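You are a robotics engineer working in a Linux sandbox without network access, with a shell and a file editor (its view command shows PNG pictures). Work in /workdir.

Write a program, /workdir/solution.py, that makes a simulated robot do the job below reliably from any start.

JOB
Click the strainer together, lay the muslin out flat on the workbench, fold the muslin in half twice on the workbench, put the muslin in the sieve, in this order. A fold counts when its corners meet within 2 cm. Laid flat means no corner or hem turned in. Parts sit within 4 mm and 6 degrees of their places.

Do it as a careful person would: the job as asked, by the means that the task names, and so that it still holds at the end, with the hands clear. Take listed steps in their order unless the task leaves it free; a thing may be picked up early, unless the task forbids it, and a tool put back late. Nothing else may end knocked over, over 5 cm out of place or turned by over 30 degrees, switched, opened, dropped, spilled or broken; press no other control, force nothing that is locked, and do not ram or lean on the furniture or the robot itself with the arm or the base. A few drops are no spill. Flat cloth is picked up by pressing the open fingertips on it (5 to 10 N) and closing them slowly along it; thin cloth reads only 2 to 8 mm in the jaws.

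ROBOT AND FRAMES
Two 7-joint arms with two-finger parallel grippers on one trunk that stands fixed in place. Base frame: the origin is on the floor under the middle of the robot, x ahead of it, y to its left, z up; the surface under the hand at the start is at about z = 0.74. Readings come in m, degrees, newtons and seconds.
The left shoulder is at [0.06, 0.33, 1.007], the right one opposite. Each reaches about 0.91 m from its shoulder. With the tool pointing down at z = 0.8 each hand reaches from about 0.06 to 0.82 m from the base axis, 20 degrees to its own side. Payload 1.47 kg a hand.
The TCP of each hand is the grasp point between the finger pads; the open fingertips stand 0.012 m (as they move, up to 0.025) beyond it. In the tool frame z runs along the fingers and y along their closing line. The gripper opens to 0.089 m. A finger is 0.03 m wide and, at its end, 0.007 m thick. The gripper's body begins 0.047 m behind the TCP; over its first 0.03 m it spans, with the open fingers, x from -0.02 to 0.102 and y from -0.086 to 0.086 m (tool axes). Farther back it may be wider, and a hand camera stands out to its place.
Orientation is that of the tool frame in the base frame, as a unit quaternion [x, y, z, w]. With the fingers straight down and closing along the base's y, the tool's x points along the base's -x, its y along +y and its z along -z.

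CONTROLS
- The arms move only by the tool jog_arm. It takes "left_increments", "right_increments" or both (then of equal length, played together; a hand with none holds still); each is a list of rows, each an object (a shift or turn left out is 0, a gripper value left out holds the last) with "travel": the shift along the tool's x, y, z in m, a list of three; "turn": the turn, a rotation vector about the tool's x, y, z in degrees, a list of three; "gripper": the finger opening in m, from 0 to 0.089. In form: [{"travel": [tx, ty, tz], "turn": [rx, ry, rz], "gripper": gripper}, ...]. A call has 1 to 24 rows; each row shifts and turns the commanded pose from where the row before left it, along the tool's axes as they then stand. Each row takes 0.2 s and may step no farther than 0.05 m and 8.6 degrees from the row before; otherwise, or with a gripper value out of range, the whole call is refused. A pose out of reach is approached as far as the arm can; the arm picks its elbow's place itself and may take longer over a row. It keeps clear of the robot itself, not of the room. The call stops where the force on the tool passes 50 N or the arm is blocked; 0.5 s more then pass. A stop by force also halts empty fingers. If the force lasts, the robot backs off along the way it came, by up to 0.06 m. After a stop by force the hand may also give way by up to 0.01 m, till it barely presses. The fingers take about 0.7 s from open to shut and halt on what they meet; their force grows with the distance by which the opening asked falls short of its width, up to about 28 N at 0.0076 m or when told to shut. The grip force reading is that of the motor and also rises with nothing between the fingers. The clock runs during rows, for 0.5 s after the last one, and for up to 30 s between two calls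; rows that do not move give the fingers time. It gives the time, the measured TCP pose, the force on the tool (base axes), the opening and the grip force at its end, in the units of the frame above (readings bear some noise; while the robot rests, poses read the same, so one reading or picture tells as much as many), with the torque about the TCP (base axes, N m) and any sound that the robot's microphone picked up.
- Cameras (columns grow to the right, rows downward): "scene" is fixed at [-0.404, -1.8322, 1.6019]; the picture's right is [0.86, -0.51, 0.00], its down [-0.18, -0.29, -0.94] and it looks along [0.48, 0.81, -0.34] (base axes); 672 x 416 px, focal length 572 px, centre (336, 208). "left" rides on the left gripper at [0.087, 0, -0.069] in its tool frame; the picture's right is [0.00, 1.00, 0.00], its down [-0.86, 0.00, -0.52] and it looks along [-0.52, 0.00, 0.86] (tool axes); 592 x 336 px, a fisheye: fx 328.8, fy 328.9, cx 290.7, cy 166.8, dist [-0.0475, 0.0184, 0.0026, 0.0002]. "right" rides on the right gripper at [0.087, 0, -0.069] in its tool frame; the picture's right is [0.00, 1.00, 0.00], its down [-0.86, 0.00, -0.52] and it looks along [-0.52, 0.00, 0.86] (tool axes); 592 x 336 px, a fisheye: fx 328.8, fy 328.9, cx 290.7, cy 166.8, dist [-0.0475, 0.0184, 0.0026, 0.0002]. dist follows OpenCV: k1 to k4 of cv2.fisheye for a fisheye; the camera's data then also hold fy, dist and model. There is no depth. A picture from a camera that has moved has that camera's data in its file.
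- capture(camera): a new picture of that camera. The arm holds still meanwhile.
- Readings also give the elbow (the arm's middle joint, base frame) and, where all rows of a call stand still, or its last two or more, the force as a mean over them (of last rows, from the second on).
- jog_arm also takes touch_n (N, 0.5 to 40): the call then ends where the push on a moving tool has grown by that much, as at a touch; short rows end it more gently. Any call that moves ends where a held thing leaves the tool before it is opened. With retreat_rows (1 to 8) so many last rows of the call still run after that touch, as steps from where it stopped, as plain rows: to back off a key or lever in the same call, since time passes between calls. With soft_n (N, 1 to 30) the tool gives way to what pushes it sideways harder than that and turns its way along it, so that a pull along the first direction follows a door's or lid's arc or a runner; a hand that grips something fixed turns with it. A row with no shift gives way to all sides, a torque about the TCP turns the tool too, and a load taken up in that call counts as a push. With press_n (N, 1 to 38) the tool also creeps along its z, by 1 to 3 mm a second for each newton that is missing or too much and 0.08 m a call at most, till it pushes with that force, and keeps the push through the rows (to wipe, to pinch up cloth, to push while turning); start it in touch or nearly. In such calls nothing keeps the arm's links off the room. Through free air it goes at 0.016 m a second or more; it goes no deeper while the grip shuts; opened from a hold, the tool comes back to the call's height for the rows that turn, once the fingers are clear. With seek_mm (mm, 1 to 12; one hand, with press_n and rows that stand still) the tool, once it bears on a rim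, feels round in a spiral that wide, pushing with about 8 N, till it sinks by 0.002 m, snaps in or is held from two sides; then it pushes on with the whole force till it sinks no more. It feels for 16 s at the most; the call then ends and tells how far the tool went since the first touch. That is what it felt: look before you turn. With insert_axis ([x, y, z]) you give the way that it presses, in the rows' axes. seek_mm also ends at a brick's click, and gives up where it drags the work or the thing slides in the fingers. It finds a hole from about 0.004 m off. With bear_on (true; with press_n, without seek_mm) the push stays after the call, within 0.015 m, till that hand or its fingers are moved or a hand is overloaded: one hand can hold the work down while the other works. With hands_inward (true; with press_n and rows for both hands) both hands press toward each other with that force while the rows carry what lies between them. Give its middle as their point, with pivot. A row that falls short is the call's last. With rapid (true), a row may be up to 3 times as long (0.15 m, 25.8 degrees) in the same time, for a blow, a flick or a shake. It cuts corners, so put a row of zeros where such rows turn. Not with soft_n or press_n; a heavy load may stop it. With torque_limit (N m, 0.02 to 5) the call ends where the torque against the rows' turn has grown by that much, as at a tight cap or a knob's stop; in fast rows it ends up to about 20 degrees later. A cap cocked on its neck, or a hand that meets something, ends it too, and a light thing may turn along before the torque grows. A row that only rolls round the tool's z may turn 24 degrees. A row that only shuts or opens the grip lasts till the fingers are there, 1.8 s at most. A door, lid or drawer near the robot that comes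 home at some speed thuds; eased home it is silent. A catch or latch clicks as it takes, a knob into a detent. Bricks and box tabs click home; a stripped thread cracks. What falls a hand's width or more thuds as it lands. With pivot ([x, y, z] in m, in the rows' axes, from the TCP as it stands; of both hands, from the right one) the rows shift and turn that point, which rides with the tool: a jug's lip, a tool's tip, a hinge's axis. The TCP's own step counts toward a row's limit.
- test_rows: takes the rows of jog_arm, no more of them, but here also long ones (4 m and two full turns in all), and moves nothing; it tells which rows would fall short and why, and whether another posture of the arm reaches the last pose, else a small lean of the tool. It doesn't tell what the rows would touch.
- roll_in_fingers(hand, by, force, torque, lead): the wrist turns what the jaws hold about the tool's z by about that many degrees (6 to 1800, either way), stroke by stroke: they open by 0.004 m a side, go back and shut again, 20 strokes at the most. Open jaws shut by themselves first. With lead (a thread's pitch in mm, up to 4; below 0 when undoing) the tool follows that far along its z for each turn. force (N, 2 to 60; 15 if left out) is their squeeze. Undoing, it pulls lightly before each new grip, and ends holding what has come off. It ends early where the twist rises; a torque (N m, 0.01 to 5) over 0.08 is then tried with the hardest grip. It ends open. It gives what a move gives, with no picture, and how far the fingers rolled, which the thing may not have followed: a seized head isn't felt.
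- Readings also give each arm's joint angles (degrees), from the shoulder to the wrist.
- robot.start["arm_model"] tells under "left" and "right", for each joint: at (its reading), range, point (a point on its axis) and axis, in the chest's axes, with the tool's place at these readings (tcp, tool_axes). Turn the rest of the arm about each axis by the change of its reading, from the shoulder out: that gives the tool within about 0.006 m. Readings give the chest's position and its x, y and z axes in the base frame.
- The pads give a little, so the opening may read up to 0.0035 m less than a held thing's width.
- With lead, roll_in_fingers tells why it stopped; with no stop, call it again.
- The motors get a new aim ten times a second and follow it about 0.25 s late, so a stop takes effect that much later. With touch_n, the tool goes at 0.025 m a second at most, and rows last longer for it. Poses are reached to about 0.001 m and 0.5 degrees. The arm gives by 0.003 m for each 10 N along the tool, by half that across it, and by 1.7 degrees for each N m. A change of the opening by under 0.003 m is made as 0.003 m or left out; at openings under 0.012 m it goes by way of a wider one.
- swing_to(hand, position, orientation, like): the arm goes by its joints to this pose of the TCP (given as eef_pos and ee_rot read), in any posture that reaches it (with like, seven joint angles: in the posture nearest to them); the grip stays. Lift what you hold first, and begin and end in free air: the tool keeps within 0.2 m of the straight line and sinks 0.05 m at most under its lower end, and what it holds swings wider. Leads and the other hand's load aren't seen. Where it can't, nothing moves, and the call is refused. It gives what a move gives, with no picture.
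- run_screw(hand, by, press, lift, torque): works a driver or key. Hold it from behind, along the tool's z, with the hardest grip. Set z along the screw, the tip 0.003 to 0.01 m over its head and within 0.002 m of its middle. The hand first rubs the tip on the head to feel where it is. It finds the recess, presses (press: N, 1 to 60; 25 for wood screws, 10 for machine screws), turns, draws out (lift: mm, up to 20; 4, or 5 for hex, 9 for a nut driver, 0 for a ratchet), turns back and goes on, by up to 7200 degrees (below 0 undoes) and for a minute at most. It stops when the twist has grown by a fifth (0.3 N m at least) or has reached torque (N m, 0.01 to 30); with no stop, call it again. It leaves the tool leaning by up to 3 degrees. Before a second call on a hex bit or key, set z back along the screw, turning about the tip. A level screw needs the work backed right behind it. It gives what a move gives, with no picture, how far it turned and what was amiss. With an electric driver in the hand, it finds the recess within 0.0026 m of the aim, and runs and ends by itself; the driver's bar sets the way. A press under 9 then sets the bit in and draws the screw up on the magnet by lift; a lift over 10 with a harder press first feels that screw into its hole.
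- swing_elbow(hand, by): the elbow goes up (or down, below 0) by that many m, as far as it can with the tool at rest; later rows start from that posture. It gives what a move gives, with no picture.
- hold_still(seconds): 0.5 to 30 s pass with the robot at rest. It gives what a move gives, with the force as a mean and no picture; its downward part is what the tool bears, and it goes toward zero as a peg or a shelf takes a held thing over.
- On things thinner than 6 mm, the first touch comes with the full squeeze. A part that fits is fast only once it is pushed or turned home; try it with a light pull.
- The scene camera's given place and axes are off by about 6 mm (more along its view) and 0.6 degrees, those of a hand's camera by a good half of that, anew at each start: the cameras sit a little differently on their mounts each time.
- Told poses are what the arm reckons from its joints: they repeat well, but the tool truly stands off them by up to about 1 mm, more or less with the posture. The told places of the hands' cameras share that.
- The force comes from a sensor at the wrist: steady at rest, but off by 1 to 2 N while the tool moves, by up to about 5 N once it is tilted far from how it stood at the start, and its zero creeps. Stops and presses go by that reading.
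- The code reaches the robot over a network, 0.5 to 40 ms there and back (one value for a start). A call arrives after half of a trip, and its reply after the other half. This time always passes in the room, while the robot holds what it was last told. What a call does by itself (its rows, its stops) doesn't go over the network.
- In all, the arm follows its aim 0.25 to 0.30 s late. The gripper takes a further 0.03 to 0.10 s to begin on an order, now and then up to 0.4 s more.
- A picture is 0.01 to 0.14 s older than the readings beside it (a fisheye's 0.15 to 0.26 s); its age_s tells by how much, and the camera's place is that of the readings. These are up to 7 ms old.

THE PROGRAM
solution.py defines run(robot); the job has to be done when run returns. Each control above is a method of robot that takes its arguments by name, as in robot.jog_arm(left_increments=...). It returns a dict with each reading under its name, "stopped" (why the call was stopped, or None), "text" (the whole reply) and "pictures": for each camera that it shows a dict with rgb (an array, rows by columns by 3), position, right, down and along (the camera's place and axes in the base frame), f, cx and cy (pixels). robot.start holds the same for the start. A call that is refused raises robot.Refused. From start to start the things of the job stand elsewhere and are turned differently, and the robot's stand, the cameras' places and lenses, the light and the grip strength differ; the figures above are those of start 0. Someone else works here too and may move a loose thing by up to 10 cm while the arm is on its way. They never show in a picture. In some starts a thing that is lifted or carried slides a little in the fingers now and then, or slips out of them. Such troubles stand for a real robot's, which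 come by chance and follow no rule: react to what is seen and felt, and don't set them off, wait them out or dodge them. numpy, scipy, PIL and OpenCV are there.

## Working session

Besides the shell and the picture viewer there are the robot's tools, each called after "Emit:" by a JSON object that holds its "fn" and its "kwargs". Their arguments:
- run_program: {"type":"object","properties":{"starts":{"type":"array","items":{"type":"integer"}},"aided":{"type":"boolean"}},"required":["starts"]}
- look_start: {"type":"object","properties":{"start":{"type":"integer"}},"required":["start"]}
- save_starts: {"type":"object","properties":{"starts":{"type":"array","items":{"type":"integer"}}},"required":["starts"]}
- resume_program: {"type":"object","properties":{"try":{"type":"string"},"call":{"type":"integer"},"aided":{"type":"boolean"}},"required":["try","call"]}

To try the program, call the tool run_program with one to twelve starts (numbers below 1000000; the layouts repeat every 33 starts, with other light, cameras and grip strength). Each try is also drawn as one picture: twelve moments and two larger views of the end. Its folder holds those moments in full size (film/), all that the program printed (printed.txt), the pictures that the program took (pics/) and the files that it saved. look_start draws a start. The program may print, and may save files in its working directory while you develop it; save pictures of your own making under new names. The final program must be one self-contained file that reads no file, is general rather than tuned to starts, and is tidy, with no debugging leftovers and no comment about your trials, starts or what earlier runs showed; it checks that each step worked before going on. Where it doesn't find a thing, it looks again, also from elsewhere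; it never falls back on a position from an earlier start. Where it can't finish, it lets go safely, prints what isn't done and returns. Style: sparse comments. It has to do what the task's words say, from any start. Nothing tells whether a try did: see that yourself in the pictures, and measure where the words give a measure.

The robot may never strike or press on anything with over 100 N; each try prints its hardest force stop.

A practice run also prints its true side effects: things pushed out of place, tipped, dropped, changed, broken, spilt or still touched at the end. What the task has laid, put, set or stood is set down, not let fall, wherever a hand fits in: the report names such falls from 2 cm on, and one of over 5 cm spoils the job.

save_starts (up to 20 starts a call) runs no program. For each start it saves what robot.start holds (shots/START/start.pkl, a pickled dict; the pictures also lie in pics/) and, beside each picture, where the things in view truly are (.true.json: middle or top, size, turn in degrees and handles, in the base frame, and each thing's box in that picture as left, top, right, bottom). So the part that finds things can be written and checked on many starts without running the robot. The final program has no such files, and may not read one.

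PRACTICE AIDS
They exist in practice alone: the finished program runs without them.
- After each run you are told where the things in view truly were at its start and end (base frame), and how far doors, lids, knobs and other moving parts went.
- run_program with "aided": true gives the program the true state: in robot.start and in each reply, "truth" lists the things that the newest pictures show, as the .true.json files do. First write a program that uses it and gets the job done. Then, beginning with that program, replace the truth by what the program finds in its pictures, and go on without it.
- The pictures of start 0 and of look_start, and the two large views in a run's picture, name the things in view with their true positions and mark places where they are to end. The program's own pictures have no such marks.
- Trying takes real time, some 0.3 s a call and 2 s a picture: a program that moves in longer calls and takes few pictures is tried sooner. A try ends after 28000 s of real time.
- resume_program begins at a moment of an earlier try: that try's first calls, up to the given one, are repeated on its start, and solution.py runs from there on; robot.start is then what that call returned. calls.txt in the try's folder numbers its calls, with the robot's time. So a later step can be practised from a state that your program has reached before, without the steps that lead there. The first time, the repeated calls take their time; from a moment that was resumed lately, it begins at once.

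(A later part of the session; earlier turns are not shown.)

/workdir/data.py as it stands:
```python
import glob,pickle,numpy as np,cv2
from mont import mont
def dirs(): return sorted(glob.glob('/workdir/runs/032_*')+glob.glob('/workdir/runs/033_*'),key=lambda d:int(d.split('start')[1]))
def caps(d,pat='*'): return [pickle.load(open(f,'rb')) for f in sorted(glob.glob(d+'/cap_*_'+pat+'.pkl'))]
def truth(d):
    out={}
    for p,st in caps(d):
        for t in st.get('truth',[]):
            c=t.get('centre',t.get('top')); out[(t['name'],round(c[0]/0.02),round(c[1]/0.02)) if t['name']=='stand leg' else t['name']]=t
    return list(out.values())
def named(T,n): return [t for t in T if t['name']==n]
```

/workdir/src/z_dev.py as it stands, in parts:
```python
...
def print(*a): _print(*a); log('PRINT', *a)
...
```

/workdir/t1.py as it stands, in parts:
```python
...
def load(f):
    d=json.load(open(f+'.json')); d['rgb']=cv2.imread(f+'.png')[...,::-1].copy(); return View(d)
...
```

```bash
cd /workdir; cat src/y_run.py src/z_dev.py build.sh fs.py x3.py x4.py ed.py lg.sh cl.sh
```

```text
def run(robot):
    rig = Rig(robot)
    bench = Bench(rig)
    left_to_do = ['click the strainer together', 'lay the muslin flat, fold it twice and put it in the sieve']
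    try:
        for arm in rig.right, rig.left:
            attempt(rig, arm.unwind, 2)
        attempt(rig, bench.explore, 3)
        for job in Assembly, Muslin:
            job(rig, bench).run()
            left_to_do.pop(0)
    except Failed as trouble:
        print(f'not done: {"; ".join(left_to_do)} ({trouble})')
    finally:
        with suppress(Failed):
            let_go(rig)
            for arm in rig.arms:
                park(arm)


# ================= dev hooks
import pickle as _pk, time as _tm, traceback as _tb
np.set_printoptions(precision=4, suppress=True, linewidth=250, legacy='1.25')
_S = {'t': 0, 'truth': [], 'n': 0, 'calls': 0, 'all': {}}
_print = print
def log(*a):
    with open('log.txt', 'a') as f: _print('%6.1f #%d' % (_S['t'], _S['calls']), *a, file=f)
def print(*a): _print(*a); log('PRINT', *a)
_NAMES = {'basin': 'catch basin', 'tray': 'mesh tray', 'leg': 'stand leg', 'plug': 'drain plug'}
def check(b, *a):
    T = [t for t in _S['truth'] if t['name'] == _NAMES[b.kind.name]]
    if not T: return log('CHECK', b.kind.name, b.centre, 'tilt %.0f m %.2f' % (b.tilt, b.match), *a)
    t = min(T, key=lambda t: norm(t['centre'] - b.centre))
    log('CHECK', b.kind.name, b.centre.round(3), 'err', ((b.centre - t['centre']) * 1000).round(1), 'tilt %.0f/%d' % (b.tilt, t['tilt']), 'yaw %.1f' % wrap(b.yaw - t['yaw'], 90) if b.kind in (TRAY, BASIN) else '', 'm %.2f' % b.match, *a)
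def snap(*cams):
    for c in cams or ('scene',): _S['robot'].capture(camera=c)
    cloth('snap')
def true(name): return [t for t in _S['truth'] if t['name'] == name]
def cloth(*a):
    for m in _S['truth']:
        if m['name'] == 'muslin':
            c = np.array(m['own_corners']); log('CLOTH', *a, (c * 1000).round().astype(int).tolist(), 'top', m['top_z'], 'open', m['lies_open'], 'sides', (norm(c - np.roll(c, -1, 0)) * 1000).round().astype(int)); return c
MODEL = {'left': {'at': [122.15, -31.5, -97.94, 101.9, -32.36, 75.69, -148.24], 'range': [[-175.0, 175.0], [-116.0, 118.0], [-175.0, 175.0], [-3.0, 181.0], [-175.0, 175.0], [-95.0, 178.0], [-175.0, 175.0]], 'point': [[0.06, 0.33, 0.0], [0.06, 0.33, 0.0], [0.1415, 0.4596, 0.2498], [0.1888, 0.4372, 0.246], [0.5066, 0.2894, 0.2251], [0.5066, 0.2894, 0.2251], [0.5714, 0.2495, 0.1282]], 'axis': [[0.0, 0.0, -1.0], [0.8467, -0.5321, 0.0], [-0.278, -0.4424, -0.8527], [0.3325, 0.7885, -0.5175], [-0.8245, 0.5094, 0.2464], [0.5259, 0.8505, 0.0016], [-0.0015, -0.0009, 1.0]], 'slides': [False, False, False, False, False, False, False], 'tcp': [0.5717, 0.2497, -0.0216], 'tool_axes': [[-1.0, -0.0004, -0.0015], [-0.0004, 1.0, 0.0009], [0.0015, 0.0009, -1.0]]}, 'right': {'at': [82.83, -23.05, -51.71, 124.88, -18.96, 70.91, -140.16], 'range': [[-175.0, 175.0], [-116.0, 118.0], [-175.0, 175.0], [-3.0, 181.0], [-175.0, 175.0], [-95.0, 178.0], [-175.0, 175.0]], 'point': [[0.06, -0.33, 0.0], [0.06, -0.33, 0.0], [0.0457, -0.4438, 0.2696], [0.0903, -0.4193, 0.2823], [0.3732, -0.2157, 0.2395], [0.3732, -0.2157, 0.2395], [0.4315, -0.167, 0.1425]], 'axis': [[0.0, 0.0, 1.0], [-0.9922, 0.1249, 0.0], [-0.0489, -0.3884, 0.9202], [-0.5246, 0.794, 0.3073], [0.7252, 0.6058, -0.3272], [-0.6411, 0.7675, 0.0002], [-0.0003, 0.0, -1.0]], 'slides': [False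, False, False, False, False, False, False], 'tcp': [0.4315, -0.167, -0.0073], 'tool_axes': [[-1.0, -0.0005, 0.0003], [-0.0005, 1.0, 0.0001], [-0.0003, 0.0, -1.0]]}}
class _Spy:
    def __init__(s, robot):
        _S['robot'] = s; s.r = robot; s.start = dict(robot.start); s.Refused = robot.Refused; s.last = dict(robot.start)
        if 'arm_model' not in s.start: s.start.update(s.hold_still(seconds=0.5), arm_model=MODEL)
    def __getattr__(s, name):
        def f(**k):
            r = getattr(s.r, name)(**k); _S['calls'] += 1
            s.last.update(r); _S['t'] = s.last['time']
            if r.get('truth'): _S['truth'] = r['truth']; _S['all'].update({t['name']: t for t in r['truth']})
            extra = [l[:150] for l in r['text'].split('\n') if not l.startswith(('time', 'left_', 'right_', 'chest', 'right joints', 'left joints', 'truth', 'taken', 'stops so far', 'head pan')) and 'as much as was asked' not in l]
            if name in ('jog_arm', 'swing_to'):
                for h in HANDS:
                    if h + '_increments' in k or k.get('hand') == h:
                        log('   .', h[0], np.array(r[h + '_eef_pos']), np.round(r[h + '_joint angles']).astype(int), 'F', r[h + '_contact_force'], 'g', r[h + '_opening'], r[h + '_grip_force'], {a: b for a, b in k.items() if a[-2:] in ('_n', 'mm')} or '')
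            if extra: log('!!', extra)
            if name == 'capture':
                _S['n'] += 1; _pk.dump((r['pictures'][k['camera']], {a: b for a, b in s.last.items() if a != 'pictures'}), open('cap_%03d_%s.pkl' % (_S['calls'], k['camera']), 'wb'))
            return r
        return f
_run = run
def run(robot):
    t = _tm.time()
    try: _run(_Spy(robot))
    except Exception as e: log(_tb.format_exc()); _print('EXC', repr(e))
    log('END wall %.0f cpu %.0f' % (_tm.time() - t, _tm.process_time()))
#!/bin/bash
cd /workdir
if [ "$1" = final ]; then cat src/[a-y]_*.py | grep -v '  #D$' > solution.py; else cat src/[a-y]_*.py "$@" src/z_dev.py > solution.py; fi
python3 -c "import solution" && wc -l solution.py
# fold summary: fs.py run starts...
import sys,re,glob,numpy as np,ast
n=int(sys.argv[1]); starts=sys.argv[2:] or [d.split('start')[1] for d in sorted(glob.glob('runs/%03d_start*'%n))]
for s in starts:
    out=[]; g={}
    for l in open('runs/%03d_start%s/log.txt'%(n,s)):
        m=re.search(r' \. ([lr]) .* g ([\d.]+)',l)
        if m: g[m[1]]=float(m[2])*1000
        if 'CLOTH' in l:
            c=np.array(ast.literal_eval(re.search(r'\[\[.*\]\]',l)[0])); d=np.linalg.norm(c[:,None]-c,axis=-1); op=re.search(r'open ([\d.]+)',l)[1]; k=l.split()[1]
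            if 'CLOTH snap' in l: out.append('g%.1f'%g['r']+('/%.1f'%g['l'] if g['l']<30 else ''))
            if 'CLOTH sieve' in l: out.append('| SIEVE%s %d'%(k,d.max()))
        if 'STATE' in l:
            st=l.split()[-1]; out.append('| '+st[0]+k+' '+({'1':'%d,%d'%tuple(np.sort(d[np.triu_indices(4,1)])[:2]),'2':'%d'%d.max()}.get(st,op)))
        if 'PRINT' in l and out: out.append('!')
    print(s+':',' '.join(out)[:900])
def run(robot):
    rig, b, m = restore(robot)
    m.last_seen = np.array([b.front + 0.36, b.side + 0.17, BENCH])
    m.run()
class Muslin2(Muslin):
    def find_strainer(self):
        b = self.bench
        views = self.rig.right.look_round(b.basin.p, 0.24, (-85, 85))
        b.basin = find_square(BASIN, views, BENCH, 'xyw') or b.basin
        b.tray = Body(TRAY, b.basin.p + UP * TRAY_SEAT, b.basin.R)
        return views
    def move_strainer(self, x, y):
        if self.folds: return
        park(self.rig.left); self.find_strainer()
        goal = Body(BASIN, (x, y, BENCH), np.eye(3))
        drag(self.rig.right, self.bench.basin, goal); self.bench.basin = goal; self.find_strainer()
    def transfer(self, sheet): cloth('DONE')
    def spread(self, sheet):
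        self.n = getattr(self, 'n', 0) + 1
        self.over = [0.012, 0.016, 0.020, 0.024][(int(self.bench.board.p[0] * 1e5) + self.n) % 4]; log('over', self.over)
        if self.n > 5: raise RuntimeError('too many')
        return Muslin.spread(self, sheet)
def run(robot):
    rig = Rig(robot); bench = Bench(rig)
    for arm in rig.right, rig.left: attempt(rig, arm.unwind, 2)
    attempt(rig, bench.explore, 3)
    bench.parts = []
    Muslin2(rig, bench).run()
import sys
def rep(f,a,b,n=1):
    f='/workdir/src/'+f; s=open(f).read()
    assert s.count(a)>=1 and (n==0 or s.count(a)==n),(f,a[:60],s.count(a))
    open(f,'w').write(s.replace(a,b))
def block(f,a,z,b):
    """replace from the start of a up to the start of z"""
    f='/workdir/src/'+f; s=open(f).read(); assert s.count(a)==1,(a,s.count(a)); i=s.index(a); j=s.index(z,i+1) if z else len(s)
    open(f,'w').write(s[:i]+b+s[j:])
#!/bin/bash
# lg.sh run start [from_call to_call]
awk -v a=${3:-0} -v b=${4:-99999} '{n=substr($2,2)+0; if ($2 ~ /^#/ && n>=a && n<=b) print}' /workdir/runs/$(printf %03d $1)_start$2/log.txt | sed -E 's/ +/ /g; s/^ ?[0-9.]+ //; s/\[ /[/g; s/ \]/]/g; s/array//g' | cut -c1-${W:-170}
#!/bin/bash
# cl.sh run start [from to]: cloth log and pictures
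W=240 ./lg.sh "$@" | grep -v ' \. [lr] '
python3 t19.py $1 $2 $(./lg.sh "$@" | awk '/CLOTH look/{print substr($1,2)} /CLOTH snap/{print "s" substr($1,2)}' | tail -${N:-12})
```

```bash
cd /workdir; cat src/a_base.py src/d_arm.py
```

```text
"""Clicks the strainer together, lays the muslin flat, folds it twice and puts it in the sieve."""
from collections import namedtuple
from contextlib import suppress
from functools import cache, cached_property
from itertools import permutations

import cv2
import numpy as np
from scipy import ndimage
from scipy.spatial.transform import Rotation

HANDS = ('left', 'right')
BENCH = 0.74
BOARD = BENCH + 0.009
OPEN = 0.089
UP = np.array([0.0, 0.0, 1.0])
DOWN = np.diag([-1.0, 1.0, -1.0])
WRIST = 0.247
CAMERA = np.array([0.087, 0.0, -0.069])


class Failed(Exception):
    """A step did not work."""


class Short(Failed):
    """An arm did not get where it was sent."""


# ---------------------------------------------------------------- geometry

def norm(v):
    return np.linalg.norm(v, axis=-1)


def unit(v):
    v = np.asarray(v, float)
    return v / np.maximum(norm(v), 1e-12)[..., None]


def xyz(p, z):
    p = np.asarray(p, float)[..., :2]
    return np.concatenate([p, np.broadcast_to(z, p.shape[:-1])[..., None]], -1)


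def heading(v):
    return np.degrees(np.arctan2(v[1], v[0]))


def toward(degrees):
    return np.array([np.cos(np.radians(degrees)), np.sin(np.radians(degrees)), 0.0])


def wrap(degrees, period=360):
    return (degrees + period / 2) % period - period / 2


def turn(vector):
    return cv2.Rodrigues(np.radians(np.asarray(vector, float)))[0]


def turn_of(R):
    return Rotation.from_matrix(R).as_rotvec(degrees=True)


def spin(degrees):
    return turn(UP * degrees)


def swing(a, b):
    """Rotation vector of the shortest turn from direction a to direction b."""
    axis = np.cross(a, b)
    return unit(axis) * np.degrees(np.arctan2(norm(axis), np.dot(a, b)))


def ori(yaw, pitch=0.0, roll=0.0):
    return spin(yaw) @ DOWN @ turn([0, pitch, 0]) @ turn([roll, 0, 0])


def tip(opening):
    """How far the fingertips stand beyond the TCP."""
    return np.sqrt(0.055 ** 2 - (0.0355 - (OPEN - opening) / 2) ** 2) - 0.030


def lattice(*axes):
    return np.stack(np.meshgrid(*axes, indexing='ij'), -1).reshape(-1, len(axes)).astype(float)


def cylinder(radius, *heights):
    return np.array([toward(a) * radius + UP * z for z in heights for a in range(0, 360, 15)])


def slab(half, *heights):
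    return lattice([-half, half], [-half, half], heights)


class Kind:
    """A sort of part: convex pieces about its z axis, its colour, and the tilts it can rest at."""

    def __init__(self, name, colour, pieces, rests=(0,)):
        self.name, self.colour, self.pieces, self.rests = name, colour, pieces, rests
        self.points = np.concatenate(pieces)
        self.length = self.points[:, 2].max()


BASIN = Kind('basin', 'blue', [slab(0.110, 0, 0.036)])
TRAY = Kind('tray', 'green', [slab(0.112, 0.014, 0.048)])
LEG = Kind('leg', 'white', [cylinder(0.008, 0, 0.022), cylinder(0.011, 0.022, 0.070), cylinder(0.0055, 0.070, 0.082)],
           (0, 90))
PLUG = Kind('plug', 'red', [cylinder(0.008, 0, 0.010), cylinder(0.015, 0.010, 0.015), cylinder(0.0075, 0.015, 0.034)],
            (0, 52, 113))
PLANK = Kind('board', 'tan', [lattice([-0.1825, 0.1825], [-0.125, 0.125], [0.008, 0.009])])
HAND = Kind('hand', None, [lattice([-0.02, 0.02], [-0.06, 0.06], [-0.05, 0.03]), cylinder(0.075, -0.12, -0.32),
                           lattice([-0.03, 0.125], [-0.095, 0.095], [-0.04, -0.13])])
RINGS = np.array([[-0.157, -0.097, 0], [-0.157, 0, 0], [-0.157, 0.097, 0], [-0.109, -0.051, 0], [-0.109, 0.051, 0]])
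SOCKETS = np.r_[[[0, 0, 0.006]], slab(0.082, 0.006)]
TRAY_SEAT = 0.076
MESH = 0.018
SIDE = 0.33


class Body:
    def __init__(self, kind, p, R, match=0.0):
        self.kind, self.p, self.R, self.match = kind, np.asarray(p, float), R, match

    def place(self, points):
        return np.asarray(points) @ self.R.T + self.p

    def moved(self, shift=(0, 0, 0), vector=(0, 0, 0)):
        T = turn(vector)
        return Body(self.kind, self.centre + shift + T @ (self.p - self.centre), T @ self.R, self.match)

    @property
    def centre(self):
        return self.p + self.axis * self.kind.length / 2

    @property
    def axis(self):
        return self.R[:, 2]

    @property
    def tilt(self):
        return np.degrees(np.arccos(np.clip(self.axis[2], -1, 1)))

    @property
    def yaw(self):
        return heading(self.R[:, 0])


# ---------------------------------------------------------------- moving

Pose = namedtuple('Pose', 'p R opening', defaults=(None,))


def raised(pose, by):
    return pose._replace(p=pose.p + UP * by)


def lean_and_yaw(R):
    lean = swing(-UP, R[:, 2])
    return lean, heading(-(turn(-lean) @ R)[:, 0])


def look_pose(target, distance, yaw, lean=0.0):
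    """The hand pose whose camera sees the target along a ray that leans so far from the vertical."""
    R = ori(yaw, 25 - lean)
    return Pose(np.asarray(target) - R @ (turn([0, -25, 0]) @ UP * distance + CAMERA), R, OPEN)


class Rig:
    """The robot's controls and its latest readings."""

    def __init__(self, robot):
        self.robot, self.read = robot, dict(robot.start)
        self.snapped = False
        self.arms = self.left, self.right = [Arm(self, name, robot.start['arm_model'][name]) for name in HANDS]

    def call(self, control, **arguments):
        try:
            reply = getattr(self.robot, control)(**arguments)
        except self.robot.Refused as refusal:
            raise Failed(f'{control} was refused: {refusal}')
        self.read.update(reply)
        self.snapped |= 'snap' in str(reply.get('heard'))
        return reply

    def play(self, paths, **options):
        """Runs one row per pose; tells whether a touch ended it."""
        rows = {arm.name + '_increments': arm.rows(path) for arm, path in paths.items()}
        for i in range(0, len(next(iter(paths.values()))), 24):
            reply = self.call('jog_arm', **{key: value[i:i + 24] for key, value in rows.items()}, **options)
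            stopped = reply['stopped']
            if stopped and options and 'left the tool' not in stopped:
                return True
            if stopped:
                raise Failed(stopped)
            for arm, path in paths.items():
                if 'out of reach' in reply['text'] and norm(arm.p - path[:i + 24][-1].p) > 0.008:
                    raise Short(f'the {arm.name} hand fell short')
        return False

    def go(self, ways, step=0.04, **options):
        """Moves each arm through its list of poses, all in step."""
        paths = {arm: [arm.pose] for arm in ways}
        for goals in zip(*ways.values()):
            legs = [(path, path[-1], goal, turn_of(goal.R @ path[-1].R.T)) for path, goal in zip(paths.values(), goals)]
            count = 1 + int(max(max(norm(b.p - a.p) / step, norm(vector) / 8) for _, a, b, vector in legs))
            for path, a, b, vector in legs:
                path += [Pose(a.p + (b.p - a.p) * t, turn(vector * t) @ a.R, b.opening) for t in np.arange(1, count + 1) / count]
        return self.play({arm: path[1:] for arm, path in paths.items()}, **options)

    def glide(self, goals, step=0.045):
        """Moves the arms together, each wrist turning the way that its range allows."""
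        count = max(len(arm.between(arm.pose, goal, step)) for arm, goal in goals.items()) - 1
        self.play({arm: arm.between(arm.pose, goal, step, count)[1:] for arm, goal in goals.items()})


class Arm:
    def __init__(self, rig, name, model):
        self.rig, self.name, self.camera = rig, name, Camera()
        chest, origin = np.array(rig.read['chest axes']), np.array(rig.read['chest position'])
        self.zero, self.limits = np.array(model['at']), np.array(model['range'])
        self.pivots, self.axes = model['point'] @ chest + origin, unit(model['axis'] @ chest)
        self.home = Pose(model['tcp'] @ chest + origin, (model['tool_axes'] @ chest).T)
        self.shoulder = self.pivots[0]
        self.rest = Pose(np.array([0.42, self.shoulder[1], BENCH + 0.33]), ori(180))

    p = property(lambda self: np.array(self.rig.read[self.name + '_eef_pos'], float))
    R = property(lambda self: Rotation.from_quat(self.rig.read[self.name + '_ee_rot']).as_matrix())
    pose = property(lambda self: Pose(self.p, self.R))
    opening = property(lambda self: self.rig.read[self.name + '_opening'])
    force = property(lambda self: np.array(self.rig.read[self.name + '_contact_force'], float))
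    joints = property(lambda self: np.array(self.rig.read[self.name + '_joint angles'], float))
    holding = property(lambda self: 0.0003 < self.opening < 0.086 and self.rig.read[self.name + '_grip_force'] > 8)

    def hand(self):
        return Body(HAND, self.p, self.R)

    def forward(self, joints):
        R, t, pivots, axes = np.eye(3), np.zeros(3), [], []
        for pivot, axis, angle in zip(self.pivots, self.axes, joints - self.zero):
            pivots.append(R @ pivot + t)
            axes.append(R @ axis)
            R = R @ turn(axis * angle)
            t = pivots[-1] - R @ pivot
        return R @ self.home.p + t, R @ self.home.R, np.array(pivots), np.array(axes)

    def posture(self, pose, spare=1.0):
        """Joint angles, elbow up, that reach the pose with room to spare, or None."""
        wrist = pose.p - pose.R[:, 2] * WRIST - self.shoulder
        if norm(wrist[:2]) < 0.11 * spare or norm((pose.p - self.shoulder)[:2]) < 0.205 or norm(wrist) > 0.73 - 0.01 * spare:
            return None
        q = np.array([heading(wrist) * np.sign(self.axes[0][2]), 10, 0, 115, 0, 55, 0.0])
        _, R, _, axes = self.forward(q)
        q[6] = wrap(lean_and_yaw(pose.R)[1] - lean_and_yaw(R)[1]) * np.sign(axes[6][2])
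        ease = np.array([1, 1, 0.15, 1, 1, 1, 1])
        for _ in range(40):
            p, R, pivots, axes = self.forward(q)
            error = np.r_[pose.p - p, 0.2 * np.radians(turn_of(pose.R @ R.T))]
            if norm(error) < 5e-4:
                room = np.minimum(q - self.limits[:, 0], self.limits[:, 1] - q)
                return q if (room > np.array([10, 10, 10, 4, 10, 10, 10]) * spare).all() else None
            J = np.c_[np.cross(axes, p - pivots), 0.2 * axes].T * ease
            change = np.degrees(ease * (J.T @ np.linalg.solve(J @ J.T + 2e-4 * np.eye(6), error)))
            q = q + change * min(1, 20 / np.abs(change).max())
        return None

    def reaches(self, *poses):
        return all(self.posture(pose) is not None for pose in poses)

    def leaned(self, point, R, beyond=0.0, room=0.0):
        """The pose with `point` so far beyond the TCP, leaning no more than the reach needs."""
        sideways = np.cross(unit(xyz(point - self.shoulder, 0)), UP)
        for lean in (0, 8, -8, 16, -16, 24, 32, 40, 48):
            tool = turn(sideways * lean) @ R
            pose = Pose(point - tool[:, 2] * beyond, tool)
            if self.reaches(pose, raised(pose, room)):
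                return pose
        raise Failed(f'{np.round(point, 2)} is out of reach')

    def outward(self, point):
        """The yaw in the middle of the wrist's range over this point."""
        return heading(point[:2] - self.shoulder[:2]) + 180

    def yaw_at(self, joints):
        """The tool's yaw, counted on through the wrist's range without wrapping."""
        _, R, _, axes = self.forward(joints * [1, 1, 1, 1, 1, 1, 0])
        rough = lean_and_yaw(R)[1] % 360 + joints[6] * np.sign(axes[6][2])
        return rough + wrap(lean_and_yaw(self.forward(joints)[1])[1] - rough)

    def between(self, start, goal, step, least=1):
        """Poses along the straight line that keep the wrist within its range."""
        postures = [self.joints if norm(start.p - self.p) < 0.1 else self.posture(start, 0), self.posture(goal, 0)]
        if any(q is None for q in postures):
            raise Failed(f'{np.round(goal.p, 2)} is out of reach')
        a, b = (np.r_[pose.p, lean_and_yaw(pose.R)[0], self.yaw_at(q)] for pose, q in zip((start, goal), postures))
        count = 1 + int(max(norm(b[:3] - a[:3]) / step, norm(b[3:] - a[3:]) / 7.5, least - 1))
        return [Pose(x[:3], turn(x[3:6]) @ ori(x[6]), goal.opening) for x in np.linspace(a, b, count, False)] + [goal]

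    def rows(self, path):
        rows = []
        for a, b in zip([self.pose] + path, path):
            rows.append({'travel': (a.R.T @ (b.p - a.p)).tolist(), 'turn': turn_of(a.R.T @ b.R).tolist()})
            if b.opening is not None:
                rows[-1]['gripper'] = float(np.clip(b.opening, 0, OPEN))
        return rows

    def move(self, *poses, **options):
        return self.rig.go({self: poses}, **options)

    def grip(self, opening):
        self.rig.call('jog_arm', **{self.name + '_increments': [{'gripper': float(opening)}]})

    def swing_to(self, pose):
        posture = self.posture(pose)
        self.rig.call('swing_to', hand=self.name, position=pose.p.tolist(),
                      orientation=Rotation.from_matrix(pose.R).as_quat().tolist(),
                      **({} if posture is None else {'like': posture.tolist()}))

    def unwind(self):
        """Brings the arm, high up, into its plain elbow-up posture."""
        for share, height in (0, 0.15), (0.2, 0.26), (0.2, 0.26):
            if self.p[2] < BENCH + height - 0.04:
                with suppress(Short):
                    self.move(Pose(xyz(self.p + (self.rest.p - self.p) * share, BENCH + height), self.R))
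        self.swing_to(self.rest)

    def loosen(self):
        if abs(self.joints[0]) > 100 or abs(self.joints[2]) > 70 or self.joints[5] < 0:
            self.unwind()

    def within_reach(self, pose):
        """The pose, drawn in as far as the arm needs."""
        inward = xyz(self.rest.p, min(pose.p[2], self.rest.p[2])) - pose.p
        return next(filter(self.reaches, (pose._replace(p=pose.p + inward * t) for t in np.linspace(0, 1, 16))), pose)

    def travel(self, goal, over=BENCH + 0.19):
        """Goes up to a safe height, across, and down to the goal."""
        for last in (False, True):
            start, end = (raised(pose, max(0, over - pose.p[2])) for pose in (self.pose, goal))
            try:
                if start.p[2] > self.p[2] + 0.09:
                    self.move(start)
                return self.move(start, *self.between(start, self.within_reach(end), 0.045)[1:], goal, step=0.048)
            except Short:
                if last:
                    raise
                self.unwind()

    def press(self, force, rows=6, **options):
        """Pushes straight down."""
        self.rig.play({self: [self.pose] * rows}, press_n=force, insert_axis=(-self.R[2]).tolist(), **options)

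    def look(self, pose=None):
        if pose:
            self.travel(self.within_reach(pose))
        self.rig.call('hold_still', seconds=0.5)
        return self.picture()

    def picture(self):
        picture = self.rig.call('capture', camera=self.name)['pictures'][self.name]
        return View(picture, self.camera, self.p, self.R, self.opening)

    def look_round(self, point, height, rolls):
        """Pictures from above a point with the wrist rolled between them, so that the camera's offsets cancel."""
        rolls = sorted(rolls, reverse=self.yaw_at(self.joints) > self.outward(point))
        for lean in (0, 8, 16, 24, 32, 40):
            tilt = turn(np.cross(unit(xyz(point - self.shoulder, 0)), UP) * lean)
            poses = [Pose(point + tilt @ UP * height, tilt @ ori(self.outward(point) + roll), OPEN) for roll in rolls]
            poses = [pose._replace(p=np.maximum(pose.p, [0.31, -1, 0])) for pose in poses]
            if self.reaches(*poses, raised(poses[0], max(0, BENCH + 0.19 - poses[0].p[2]))):
                break
        views = [self.look(poses[0])]
        for change in np.diff(rolls):
            count = int(abs(change) / 23) + 1
            self.rig.call('jog_arm', **{self.name + '_increments': [{'turn': [0, 0, float(-change / count)]}] * count})
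            views.append(self.look())
        return views
```

```bash
cd /workdir; cat src/e_bench.py; cat t19.py mkstate.py; python3 fs.py 53
```

```text
# ---------------------------------------------------------------- the workbench

MARGINS = (0.0, 0.004, 0.010, 0.020)
HAND_BODY = np.concatenate([lattice(np.linspace(-0.02, 0.102, 9), np.linspace(-0.086, 0.086, 12), [-0.044, -0.08]),
                            lattice([0.115], [-0.03, 0, 0.03], [-0.06, -0.10]),
                            cylinder(0.056, -0.08, -0.10, -0.13, -0.16), cylinder(0.065, -0.19, -0.22, -0.25, -0.29)])


@cache
def hand_points(opening):
    """Points on the hand, in the tool frame, as it closes from this opening on a part."""
    fingers = [lattice([-0.015, 0, 0.015], side * (opening / 2 + np.array([0, thickness])), [z])
               for side in (-1, 1) for z, thickness in ((tip(max(opening - 0.016, 0)), 0.007), (0.0, 0.013), (-0.025, 0.024))]
    return np.concatenate(fingers + [HAND_BODY])


class Bench:
    """What lies where."""

    def __init__(self, rig):
        self.rig = rig
        self.floor = np.full(GRID.shape[:2], BENCH, np.float32)
        self.heap = np.zeros(GRID.shape[:2], bool)
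        self.basin = self.tray = self.board = self.home = self.front = self.side = None
        self.parts, self.filled, self.maps, self.searches = [], set(), [], 0

    @property
    def seated(self):
        return [Body(LEG if i else PLUG, self.basin.place(SOCKETS[i]), np.eye(3)) for i in self.filled]

    def find_basin(self, arm, near):
        """Locates the basin from close above, and calibrates the hand's camera on it."""
        for shift in (0, 0.2, -0.15):
            far = arm.look(look_pose(xyz(near[:2] + [0, shift], BENCH), 0.46, 180, -6))
            basin = find_square(BASIN, [far], BENCH, 'xyw')
            if basin:
                views = arm.look_round(basin.p, 0.22, (-120, 0, 120))
                close = find_square(BASIN, views, BENCH, 'xyw')
                if close and norm(close.p - basin.p) < 0.015:
                    self.basin = fit(close, views + [far], 'xyw', (12, 6, 3, 2), calibrate=True)
                    check(self.basin, arm.camera.offset * [1000, 1000, 1000, 1, 1, 1])  #D
                    return views + [far]
        raise Failed('the basin is not found')

    def survey(self, shift=0.0):
        """Pictures of the left half of the bench."""
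        spots = [((0.42, 0.14), 265, 5), ((0.60, 0.26), 265, 0), ((0.42, 0.44), 270, 0), ((0.58, 0.58), 270, -5),
                 ((0.62, 0.38), 180, -22), ((0.38, 0.36), 180, 5), ((0.48, 0.44), 95, 15)]
        return [self.rig.left.look(look_pose((x, y + shift, BENCH), 0.46, yaw, lean)) for (x, y), yaw, lean in spots]

    def explore(self):
        right = self.find_basin(self.rig.right, np.array([0.46, -0.27]))
        right.append(self.rig.right.look(look_pose((0.66, -0.27, BENCH), 0.42, 180, -28)))
        self.home = self.basin
        for shift in (0, 0.1, -0.1):
            left = self.survey(shift)
            self.tray = find_square(TRAY, left, BOARD, 'xyzw')
            if self.tray:
                self.tray = fit(self.tray, left, calibrate=True)
                self.board = find_board(left, [self.tray, self.basin])
                if self.board:
                    break
        else:
            raise Failed('the tray on its board is not found')
        self.map_floor(left, right)
        self.take_stock(left)

    def map_floor(self, left, right):
        """The heights of all that stays put: bench, board, rings, and whatever else stands about."""
        blockers = [self.basin, self.tray]
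        x, y, _ = self.basin.p
        self.front = find_rim(left + right, 0, (0.195, x - 0.06), (y, y + 0.9), blockers + [self.board])
        self.side = find_rim(right, 1, (y - 0.35, y - 0.06), (self.front, self.front + 0.6), blockers)
        check(self.tray), log('front', self.front, 'side', self.side, 'board', self.board.p, self.board.yaw)  #D

        blockers.append(self.board)
        pale = agreed(top_views(left + right, 'cloth', BENCH, blockers, 0.35)) > 0.5
        printed = np.fmax.reduce(top_views(left + right, 'blue', BENCH, blockers, 0.35)) > 0.8
        for patch in patches(pale & (GRID > [self.front + 0.1, self.side - 0.03]).all(-1), 0.03):
            log('patch', GRID[patch].mean(0), patch.sum() * CELL ** 2, printed[patch].mean())  #D
            if printed[patch].mean() > 0.03:
                self.floor += np.minimum(patch * 0.045 + depth_in(patch) * 2.5, 0.28)
            else:
                self.heap |= patch
        self.floor[(GRID[..., 0] < self.front) | (GRID[..., 1] < self.side)] = BENCH - 0.001
        self.floor[GRID[..., 0] < 0.175] = BENCH + 0.045
        fill_hull(self.floor, cell_of(self.board.place(PLANK.points)), BOARD)
        for ring in self.board.place(RINGS):
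            fill_hull(self.floor, cell_of(ring + cylinder(0.017, 0)), BENCH + 0.023)

    def take_stock(self, views):
        blockers = [self.tray] + self.seated
        self.parts = []
        for kind, count in ((PLUG, 1), (LEG, 4)):
            count -= sum(part.kind is kind for part in self.seated)
            self.parts += find_parts(kind, views, blockers, self.floor + self.heap * np.float32(0.06))[:count] if count else []
        [check(part) for part in self.parts]  #D

    def supports(self, part):
        """The heights that the part may be resting on."""
        inside = np.abs((part.centre - self.basin.p) @ self.basin.R)[:2].max() < 0.11
        return (BENCH + 0.005,) if inside else (BENCH, BOARD)

    def map_obstacles(self, but=None):
        heights = self.floor.copy()
        if but is not self.basin:
            heights += self.heap * 0.06
            for piece in [BASIN.points, slab(0.104, 0.004)] + [s + cylinder(0.013, 0.021) for s in SOCKETS[1:]]:
                fill_hull(heights, cell_of(self.basin.place(piece)), BENCH + piece[:, 2].max())
        for body in [self.tray] + self.parts + (self.seated if but is not self.basin else []):
            for piece in body.kind.pieces if body is not but else ():
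                layer = np.zeros_like(heights)
                fill_hull(layer, cell_of(body.place(piece)), body.place(piece)[:, 2].max())
                heights = np.maximum(heights, layer)
        self.maps = np.array([cv2.dilate(heights, disc(margin)) for margin in MARGINS])

    def overlap(self, points):
        """For each margin: how far the points would have to rise to be clear of everything."""
        column, row = np.clip(np.round(cell_of(points)).astype(int), 0, np.array(GRID.shape[1::-1]) - 1).T
        return (self.maps[:, row, column] - points[:, 2]).max(1)

    def free_spots(self, near, half):
        spots = lattice(np.arange(self.front + 0.09, 0.66, 0.035), np.arange(-0.1, 0.75, 0.035), [BENCH + 0.002])
        around = lattice(*[np.linspace(-half, half, 7)] * 2, [0])
        return sorted((p for p in spots if self.overlap(around + p)[-1] < 0), key=lambda p: norm(p - near))

    def tightness(self, pose):
        """A cost for how near the hand comes to other things; infinite if it meets them."""
        return (0, 8, 30, 150, np.inf)[(self.overlap(hand_points(pose.opening) @ pose.R.T + pose.p) > 0).sum()]


# top views of cloth looks:  t19.py run start id_of_right_picture...   (s<id> = scene picture, r<id> raw)
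import sys
from vt import *
n,s=map(int,sys.argv[1:3]); r=Run.__new__(Run)
r.d=sorted(glob.glob('/workdir/runs/%03d_start%d'%(n,s)))[0]; r.cam={h:Camera() for h in HANDS}
r.files={int(os.path.basename(f).split('_')[1]):f for f in glob.glob(r.d+'/cap_*.pkl')}
ims=[]; P=400
for a in sys.argv[3:]:
    if a[0] in 'sr':
        p,st=pickle.load(open(r.files[int(a[1:])],'rb')); im=np.array(p['rgb'])[...,::-1].astype(np.uint8)
        im=im[40:340,200:500] if a[0]=='s' else im[:,128:464]
        ims.append(label(cv2.resize(im,(P,P),interpolation=cv2.INTER_CUBIC),a)); continue
    v=r.view(int(a)); t=[t for t in v.truth if t['name']=='muslin']
    c=np.array(t[0]['centre']) if t else v.pose()[0]+v.pose()[1][:,2]*(v.pose()[0][2]-BENCH)/-v.pose()[1][2,2]
    k=0.46/P; ij=np.moveaxis(np.mgrid[:P,:P],0,-1); uv=v.project(xyz(c[:2]-(ij-P/2)*k,BENCH+0.002)).astype(np.float32)
    im=cv2.remap(v.rgb[...,::-1].astype(np.uint8),uv[...,0],uv[...,1],cv2.INTER_CUBIC)
    for i,q in enumerate(t[0]['own_corners'] if t else []):
        x,y=((c[:2]-q[:2])/k+P/2).astype(int)[::-1]; cv2.circle(im,(int(x),int(y)),2,(0,0,255),-1); cv2.putText(im,str(i),(int(x)+4,int(y)),0,0.4,(255,0,0),1)
    ims.append(label(im,a))
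W=min(len(ims),4 if len(ims)!=6 and len(ims)!=5 else 3)
while len(ims)%W: ims.append(ims[0]*0)
cv2.imwrite('tmp/a.png',np.vstack([np.hstack(ims[i:i+W]) for i in range(0,len(ims),W)]))
import sys,base64,zlib
from vt import *
out={}
for a in sys.argv[1:]:
    n,s=map(int,a.split('_')); r=Run(n,s); rig,b,L=rebuild(r)
    out[round(b.front,2),round(b.side,2)]=dict(floor=b.floor,front=b.front,side=b.side,board=(b.board.p,b.board.R),home=(b.home.p,b.home.R),cam={h:(r.cam[h].offset,r.cam[h].wood) for h in HANDS})
    print(a,b.front,b.side)
open('state.py','w').write('_STATE = %r\n'%base64.b64encode(zlib.compress(pickle.dumps(out),9))+'''
def restore(robot):
    import base64, zlib
    rig = Rig(robot); b = Bench(rig); robot.capture(camera='scene'); robot.capture(camera='right')
    w = _S['all']['workbench']; key = (w['top'][0] - 0.40, w['top'][1] - 0.75)
    S = _pk.loads(zlib.decompress(base64.b64decode(_STATE))); s = S[min(S, key=lambda k: norm(np.subtract(k, key)))]
    b.floor, b.front, b.side, b.board, b.home = s['floor'], s['front'], s['side'], Body(PLANK, *s['board']), Body(BASIN, *s['home'])
    for a in rig.arms: a.camera.offset, a.camera.wood = s['cam'][a.name]
    t = _S['all']['mesh tray']; R = spin(wrap(t['yaw'], 90))
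    b.tray, b.basin = Body(TRAY, xyz(t['centre'], BENCH + TRAY_SEAT), R), Body(BASIN, xyz(t['centre'], BENCH), R)
    return rig, b, Muslin(rig, b)
''')
12: | N#344 0.35 | N#357 0.63 g1.5/1.5 g1.5/1.5 | 0#389 0.99 g1.5/1.5 g1.5/1.5 | 1#420 11,27 g2.0 g2.8 | 2#460 32 g3.2 g2.8 | SIEVE#530 38
14: | N#256 0.34 | N#269 0.59 g1.5/1.5 g1.5/1.5 | 0#301 0.98 g1.5/1.5 g1.5/1.5 | 1#332 7,12 g2.2 g1.9 | 2#372 91 g10.7 g8.9 | SIEVE#442 114
15: | N#255 0.35 | N#268 0.67 g1.5/1.5 g1.5/1.5 | 0#300 0.99 g1.5/1.5 g1.5/1.5 | 1#331 4,7 g2.1 g2.1 | 2#371 9 g4.0 g3.6 | SIEVE#442 11 ! | N#453 0.27 | N#519 0.27 | N#634 0.27 | N#668 0.27 | N#685 0.27 | N#702 0.27 | N#787 0.27 | N#852 0.27 !
16: | N#407 0.35 | N#420 0.63 g1.5/1.5 g1.5/1.5 | 0#452 0.99 g1.5/1.5 g1.5/1.5 | 1#483 5,10 g1.9 g1.9 | 2#523 18 g3.7 g3.1 | SIEVE#593 27 ! ! ! ! !
18: | N#277 0.35 | N#290 0.54 g1.5/2.1 g1.5/2.1 | 0#322 0.97 g1.5/1.5 g1.5/1.5 | 1#353 5,24 g2.1 g2.1 | 2#393 13 g3.3 g3.3 | SIEVE#464 13 ! ! ! ! !
2: 
20: | N#271 0.34 | N#284 0.61 g2.0/10.8 g1.5/10.3 | 0#316 0.98 g1.5/1.5 g1.5/1.5 | 1#347 3,9 g2.0 g2.0 | 2#387 24 g3.5 g3.3 | SIEVE#458 22 ! ! ! ! !
32: | N#254 0.35 | N#267 0.63 g1.6/0.0 ! | N#307 0.75 g1.6/2.0 g1.6/2.0 | N#339 0.98 g1.6/2.0 g1.6/2.0 | 0#371 0.98 g1.6/1.6 g1.6/2.0 | 1#402 3,22 g2.0 g2.3 | 2#442 59 g3.6 g2.3 | SIEVE#514 70
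7: | N#255 0.34 | N#268 0.63 g1.6/1.9 g1.6/1.9 | N#300 0.97 g1.9/1.9 g1.9/1.9 | 0#332 0.97 g2.4/1.6 g2.4/1.6 | 1#363 14,21 g1.9 g2.9 | 2#414 56 g4.0 g3.6 | SIEVE#484 47
9: | N#257 0.35 | N#270 0.63 g1.6/0.0 ! | N#310 0.77 g1.6/1.6 g1.6/1.6 | 0#342 0.99 g1.6/1.6 g1.6/1.6 | 1#373 3,9 g2.0 g2.4 | 2#413 16 g3.6 g3.2 | SIEVE#483 20
```

```bash
cd /workdir; ./cl.sh 53 12 385 465
```

```text
#389 CLOTH look [0.481 -0.001] [0.339 0.335] yaw 0.8 area 1.019 [1. 4. 12. 3.] [[648, 169, 741], [648, -159, 741], [316, -170, 741], [315, 162, 741]] top 0.746 open 0.99 sides [328 332 332 333]
#389 STATE 0
#389 line up [-0.0495 -0.0008 0.] -0.7742201685905457
#401 CLOTH look [0.442 -0.002] [0.34 0.316] yaw -90.0 area 0.965 [2. 4. 0. 13.] [[600, 167, 741], [597, -161, 741], [266, -170, 738], [267, 163, 737]] top 0.746 open 0.98 sides [328 331 333 333]
#401 line up [-0.0006 -0.001 0.] 0.0
#401 fold [([0.5802, 0.142 , 0.74]), ([0.5751, -0.139 , 0.74])] 20
#409 CLOTH snap [[600, 167, 741], [597, -161, 741], [273, -166, 763], [274, 159, 762]] top 0.763 open 0.97 sides [328 325 325 327]
#413 CLOTH snap [[622, 163, 741], [603, -166, 741], [581, -163, 766], [586, 162, 764]] top 0.766 open 0.52 sides [330 33 325 43]
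#420 CLOTH look [0.525 0.] [0.338 0.178] yaw 87.2 area 0.534 [10. 9. 6. 4.] [[622, 163, 741], [602, -166, 741], [591, -165, 742], [595, 164, 742]] top 0.757 open 0.53 sides [330 11 329 27]
#420 STATE 1
#420 line up [-0.0923 -0.0548 0.] 92.8063735961914
#431 CLOTH look [0.487 0.006] [0.338 0.18] yaw -2.9 area 0.532 [5. 6. 15. 10.] [[330, 104, 741], [657, 82, 741], [655, 71, 742], [330, 74, 742]] top 0.757 open 0.52 sides [328 11 325 30]
#431 line up [-0.0549 -0.0662 0.] 2.9108428955078125
#442 CLOTH look [0.443 -0.062] [0.32 0.186] yaw 0.6 area 0.516 [0. 3. 21. 11.] [[272, 31, 740], [597, 29, 741], [595, 17, 742], [272, 0, 741]] top 0.757 open 0.54 sides [325 12 323 31]
#442 line up [-0.0012 -0.0001 0.] -0.58463054895401
#442 fold [([0.5792, -0.053 , 0.74])] 20
#449 CLOTH snap [[268, 28, 742], [597, 29, 741], [595, 17, 742], [269, -4, 755]] top 0.762 open 0.53 sides [329 12 327 35]
#453 CLOTH snap [[589, 38, 744], [603, 29, 741], [603, 16, 742], [593, 6, 756]] top 0.768 open 0.28 sides [17 13 20 34]
#460 CLOTH look [0.521 -0.055] [0.182 0.169] yaw -88.1 area 0.275 [6. 12. 3. 9.] [[589, 38, 741], [603, 29, 741], [603, 16, 742], [599, 7, 743]] top 0.764 open 0.28 sides [17 13 10 33]
#460 STATE 2
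```

View /workdir/tmp/a.png

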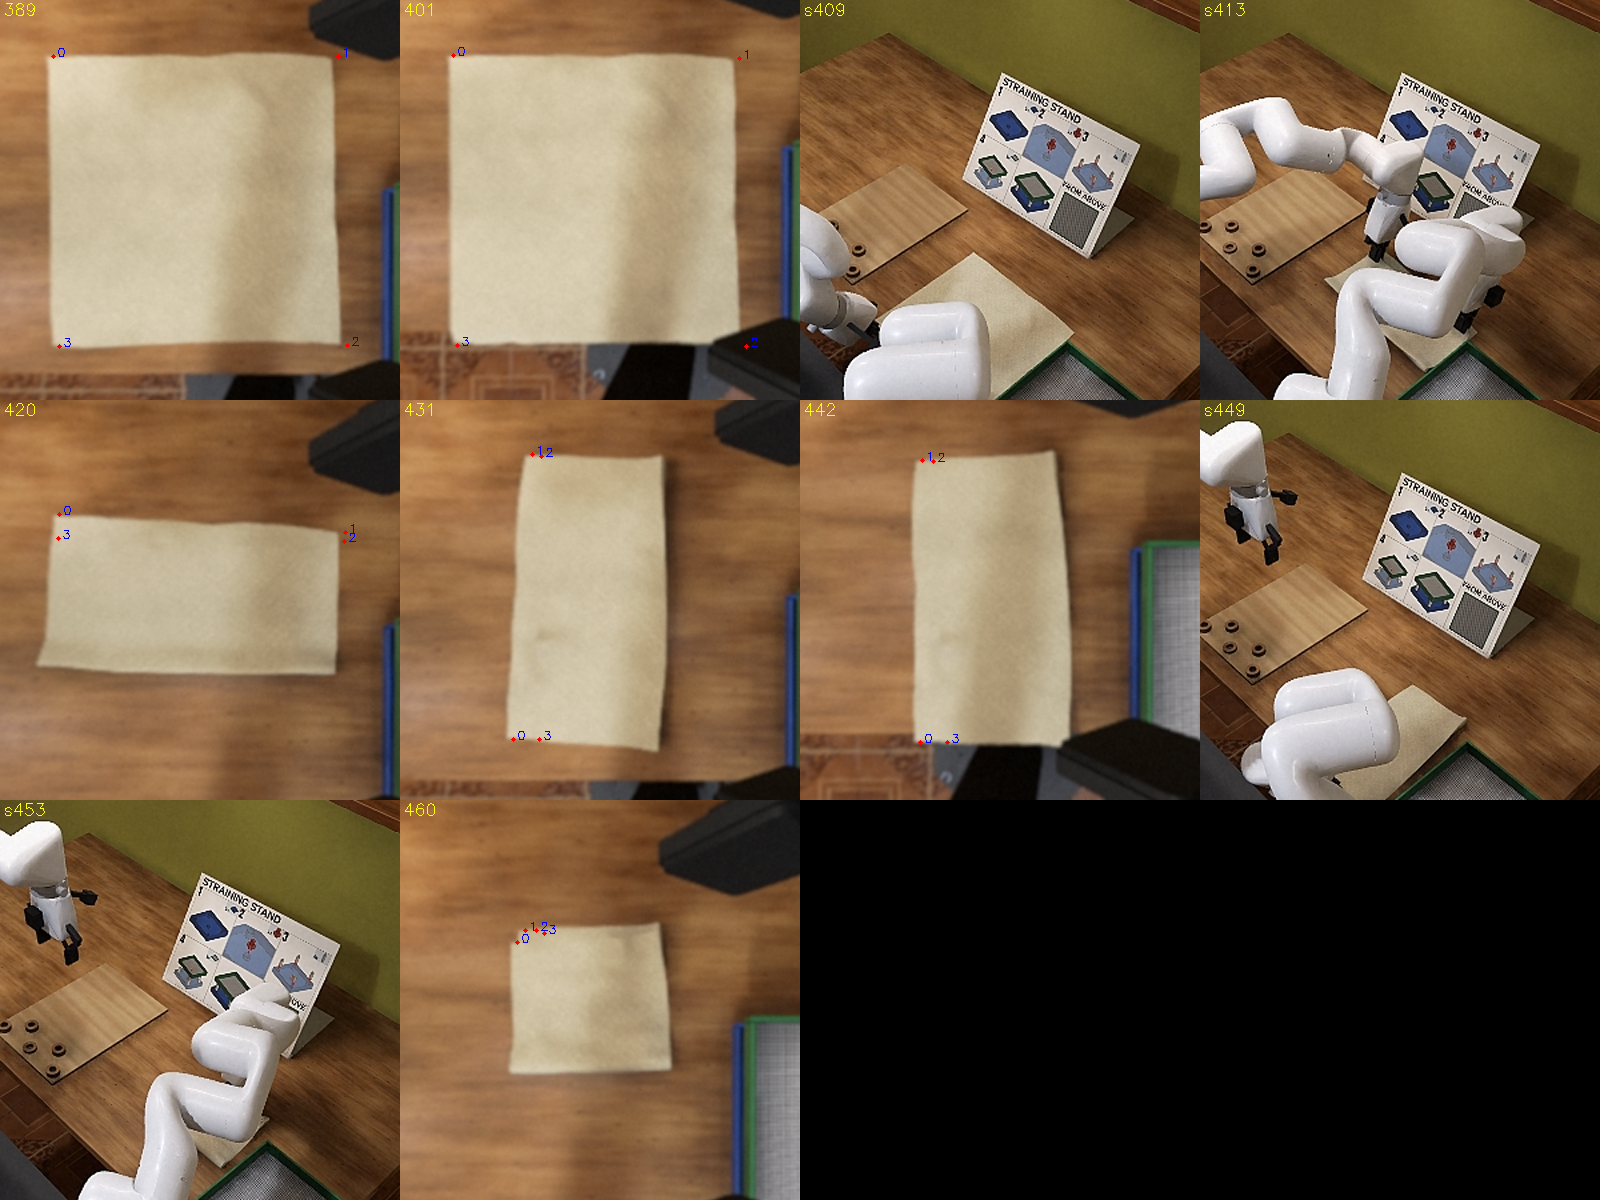

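```bash
cd /workdir; cat vt.py; python3 - <<'E'
import pickle,glob
f=sorted(glob.glob('runs/053_start12/cap_*scene.pkl'))[0]
p,st=pickle.load(open(f,'rb'))
for t in st['truth']: print({k:v for k,v in t.items() if k not in('box',)})
E
nproc
```

```text
import glob,time
exec(''.join(open(f).read() for f in sorted(glob.glob('/workdir/src/[a-y]_*.py'))))
from data import dirs,caps,truth,named,mont,pickle
np.set_printoptions(precision=4,suppress=True,linewidth=200)
def views(d,pat,h,cam):
    return [View(p,cam,np.array(st[h+'_eef_pos']),Rotation.from_quat(st[h+'_ee_rot']).as_matrix(),st[h+'_opening']) for p,st in caps(d,pat)]
def body_of(t):
    k={'catch basin':BASIN,'mesh tray':TRAY,'stand leg':LEG,'drain plug':PLUG}[t['name']]
    R=spin(t['yaw'])@turn([t['tilt'] if t['tilt']>10 else 0,0,0])
    return Body(k,np.array(t['centre'])-R[:,2]*k.length/2,R)
def draw(v,bodies,f=None,z=1):
    im=(v.rgb[...,::-1] if f is None else np.dstack([np.clip(getattr(v,f)*200,0,255)]*3)).astype(np.uint8).copy()
    im[v.clear<1]//=2; im[v.clear<1]+=np.uint8([40,0,40])
    im=cv2.resize(im,None,fx=z,fy=z,interpolation=cv2.INTER_CUBIC)
    for b in bodies:
        for u in v.project(b.place(v.outline(b)[0])):
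            x,y=((u+0.5)*z-0.5).round().astype(int)
            if 0<=x<im.shape[1] and 0<=y<im.shape[0]: im[y,x]=(255,255,0)
    return im
def crop(v,b,f=None,size=0.06,px=300):
    uv=v.project(b.centre); k=size*330/norm(v.pose()[0]-b.centre); z=px/2/k
    im=(v.rgb[...,::-1] if f is None else np.dstack([np.clip(getattr(v,f)*200,0,255)]*3)).astype(np.uint8).copy()
    M=np.array([[z,0,px/2-uv[0]*z],[0,z,px/2-uv[1]*z]]); im=cv2.warpAffine(im,M,(px,px),flags=cv2.INTER_CUBIC)
    for u in v.project(b.place(v.outline(b)[0])): cv2.circle(im,tuple(((M@np.r_[u,1])*16).astype(int).tolist()),10,(255,200,0),-1,cv2.LINE_AA,4)
    return im
log=check=cloth=lambda *a:None
import os,re
class Run:
    def __init__(s,n,start=None):
        s.d=sorted(glob.glob('/workdir/runs/%03d_start%s'%(n,'*' if start is None else start)))[0]; s.cam={h:Camera() for h in HANDS}
        s.files={int(os.path.basename(f).split('_')[1]):f for f in glob.glob(s.d+'/cap_*.pkl')}; s.ids=sorted(s.files); s.log=open(s.d+'/log.txt').read()
        for h in HANDS:
            k=[i for i in s.ids if h in os.path.basename(s.files[i])]
            if k: s.view(k[0])
        for h,m in zip(('right','left'),re.findall(r'CHECK basin.* m \S+ \[(.*)\]',s.log)): s.cam[h].offset=np.array(m.split(),float)*[.001,.001,.001,1,1,1]
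    def view(s,i):
        p,st=pickle.load(open(s.files[i],'rb')); h=s.files[i][:-4].split('_')[-1]
        v=View(p,s.cam[h],np.array(st[h+'_eef_pos']),Rotation.from_quat(st[h+'_ee_rot']).as_matrix(),st[h+'_opening']); v.truth=st.get('truth',[]); v.i=i; return v
    def views(s,a,b): return [s.view(i) for i in s.ids if a<=i<=b]
def label(im,t):
    im=np.ascontiguousarray(im); cv2.putText(im,str(t),(3,15),0,0.55,(0,255,255),1); return im
def fake_rig():
    from truth import start
    class R_: pass
    r=R_(); r.start=start(0); return Rig(r)
def rebuild(r):
    rig=fake_rig(); b=Bench(rig)
    R=[r.view(i) for i in r.ids if 'right' in r.files[i][-10:]][:5]; L=[r.view(i) for i in r.ids if 'left' in r.files[i][-10:]]
    V=L[:7]; b.basin=b.home=find_square(BASIN,R,BENCH,'xyw'); b.tray=find_square(TRAY,V,BOARD,'xyzw'); b.board=find_board(V,[b.tray,b.basin]); b.map_floor(V,R); b.take_stock(V)
    return rig,b,L
def showmap(b,k=0,extra=()):
    im=cv2.applyColorMap(np.uint8(np.clip((b.maps[k]-0.73)*2500,0,255)),cv2.COLORMAP_TURBO)
    for p in extra: cv2.circle(im,tuple(cell_of(p).round().astype(int).tolist()),1,(255,255,255),-1)
    return np.ascontiguousarray(im[20:380,300:760][::-1,::-1])
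{'name': 'catch basin', 'centre': [0.385, -0.328, 0.758], 'size': [0.22, 0.22, 0.036], 'yaw': -90.0, 'tilt': 0, 'foot_top_z': [0.74, 0.776]}
{'name': 'mesh tray', 'centre': [0.385, -0.329, 0.84], 'size': [0.224, 0.224, 0.048], 'yaw': -90.0, 'tilt': 0, 'foot_top_z': [0.816, 0.864]}
{'name': 'stand leg', 'centre': [0.304, -0.246, 0.787], 'size': [0.022, 0.022, 0.082], 'yaw': -80.0, 'tilt': 0, 'foot_top_z': [0.746, 0.828]}
{'name': 'stand leg', 'centre': [0.468, -0.246, 0.787], 'size': [0.022, 0.022, 0.082], 'yaw': 52.0, 'tilt': 0, 'foot_top_z': [0.746, 0.828]}
{'name': 'muslin', 'centre': [0.425, -0.005, 0.744], 'corners': [[0.275, 0.158, 0.76], [0.274, -0.162, 0.761], [0.596, -0.137, 0.741], [0.583, 0.052, 0.741]], 'top_z': 0.765, 'own_corners': [[0.583, 0.052, 0.741], [0.596, -0.137, 0.741], [0.274, -0.162, 0.761], [0.275, 0.158, 0.76]], 'lies_open': 0.76}
{'name': 'workbench', 'top': [0.68, 0.35, 0.74], 'size': [1.48, 0.78], 'yaw': -90.0}
{'name': 'sieve', 'top': [0.385, -0.329, 0.835], 'size': [0.208, 0.208], 'yaw': -90.0}
{'name': 'strainer board', 'centre': [0.505, 0.405, 0.751], 'size': [0.25, 0.365, 0.023], 'yaw': -90.0, 'tilt': 0, 'foot_top_z': [0.74, 0.763]}
2
```

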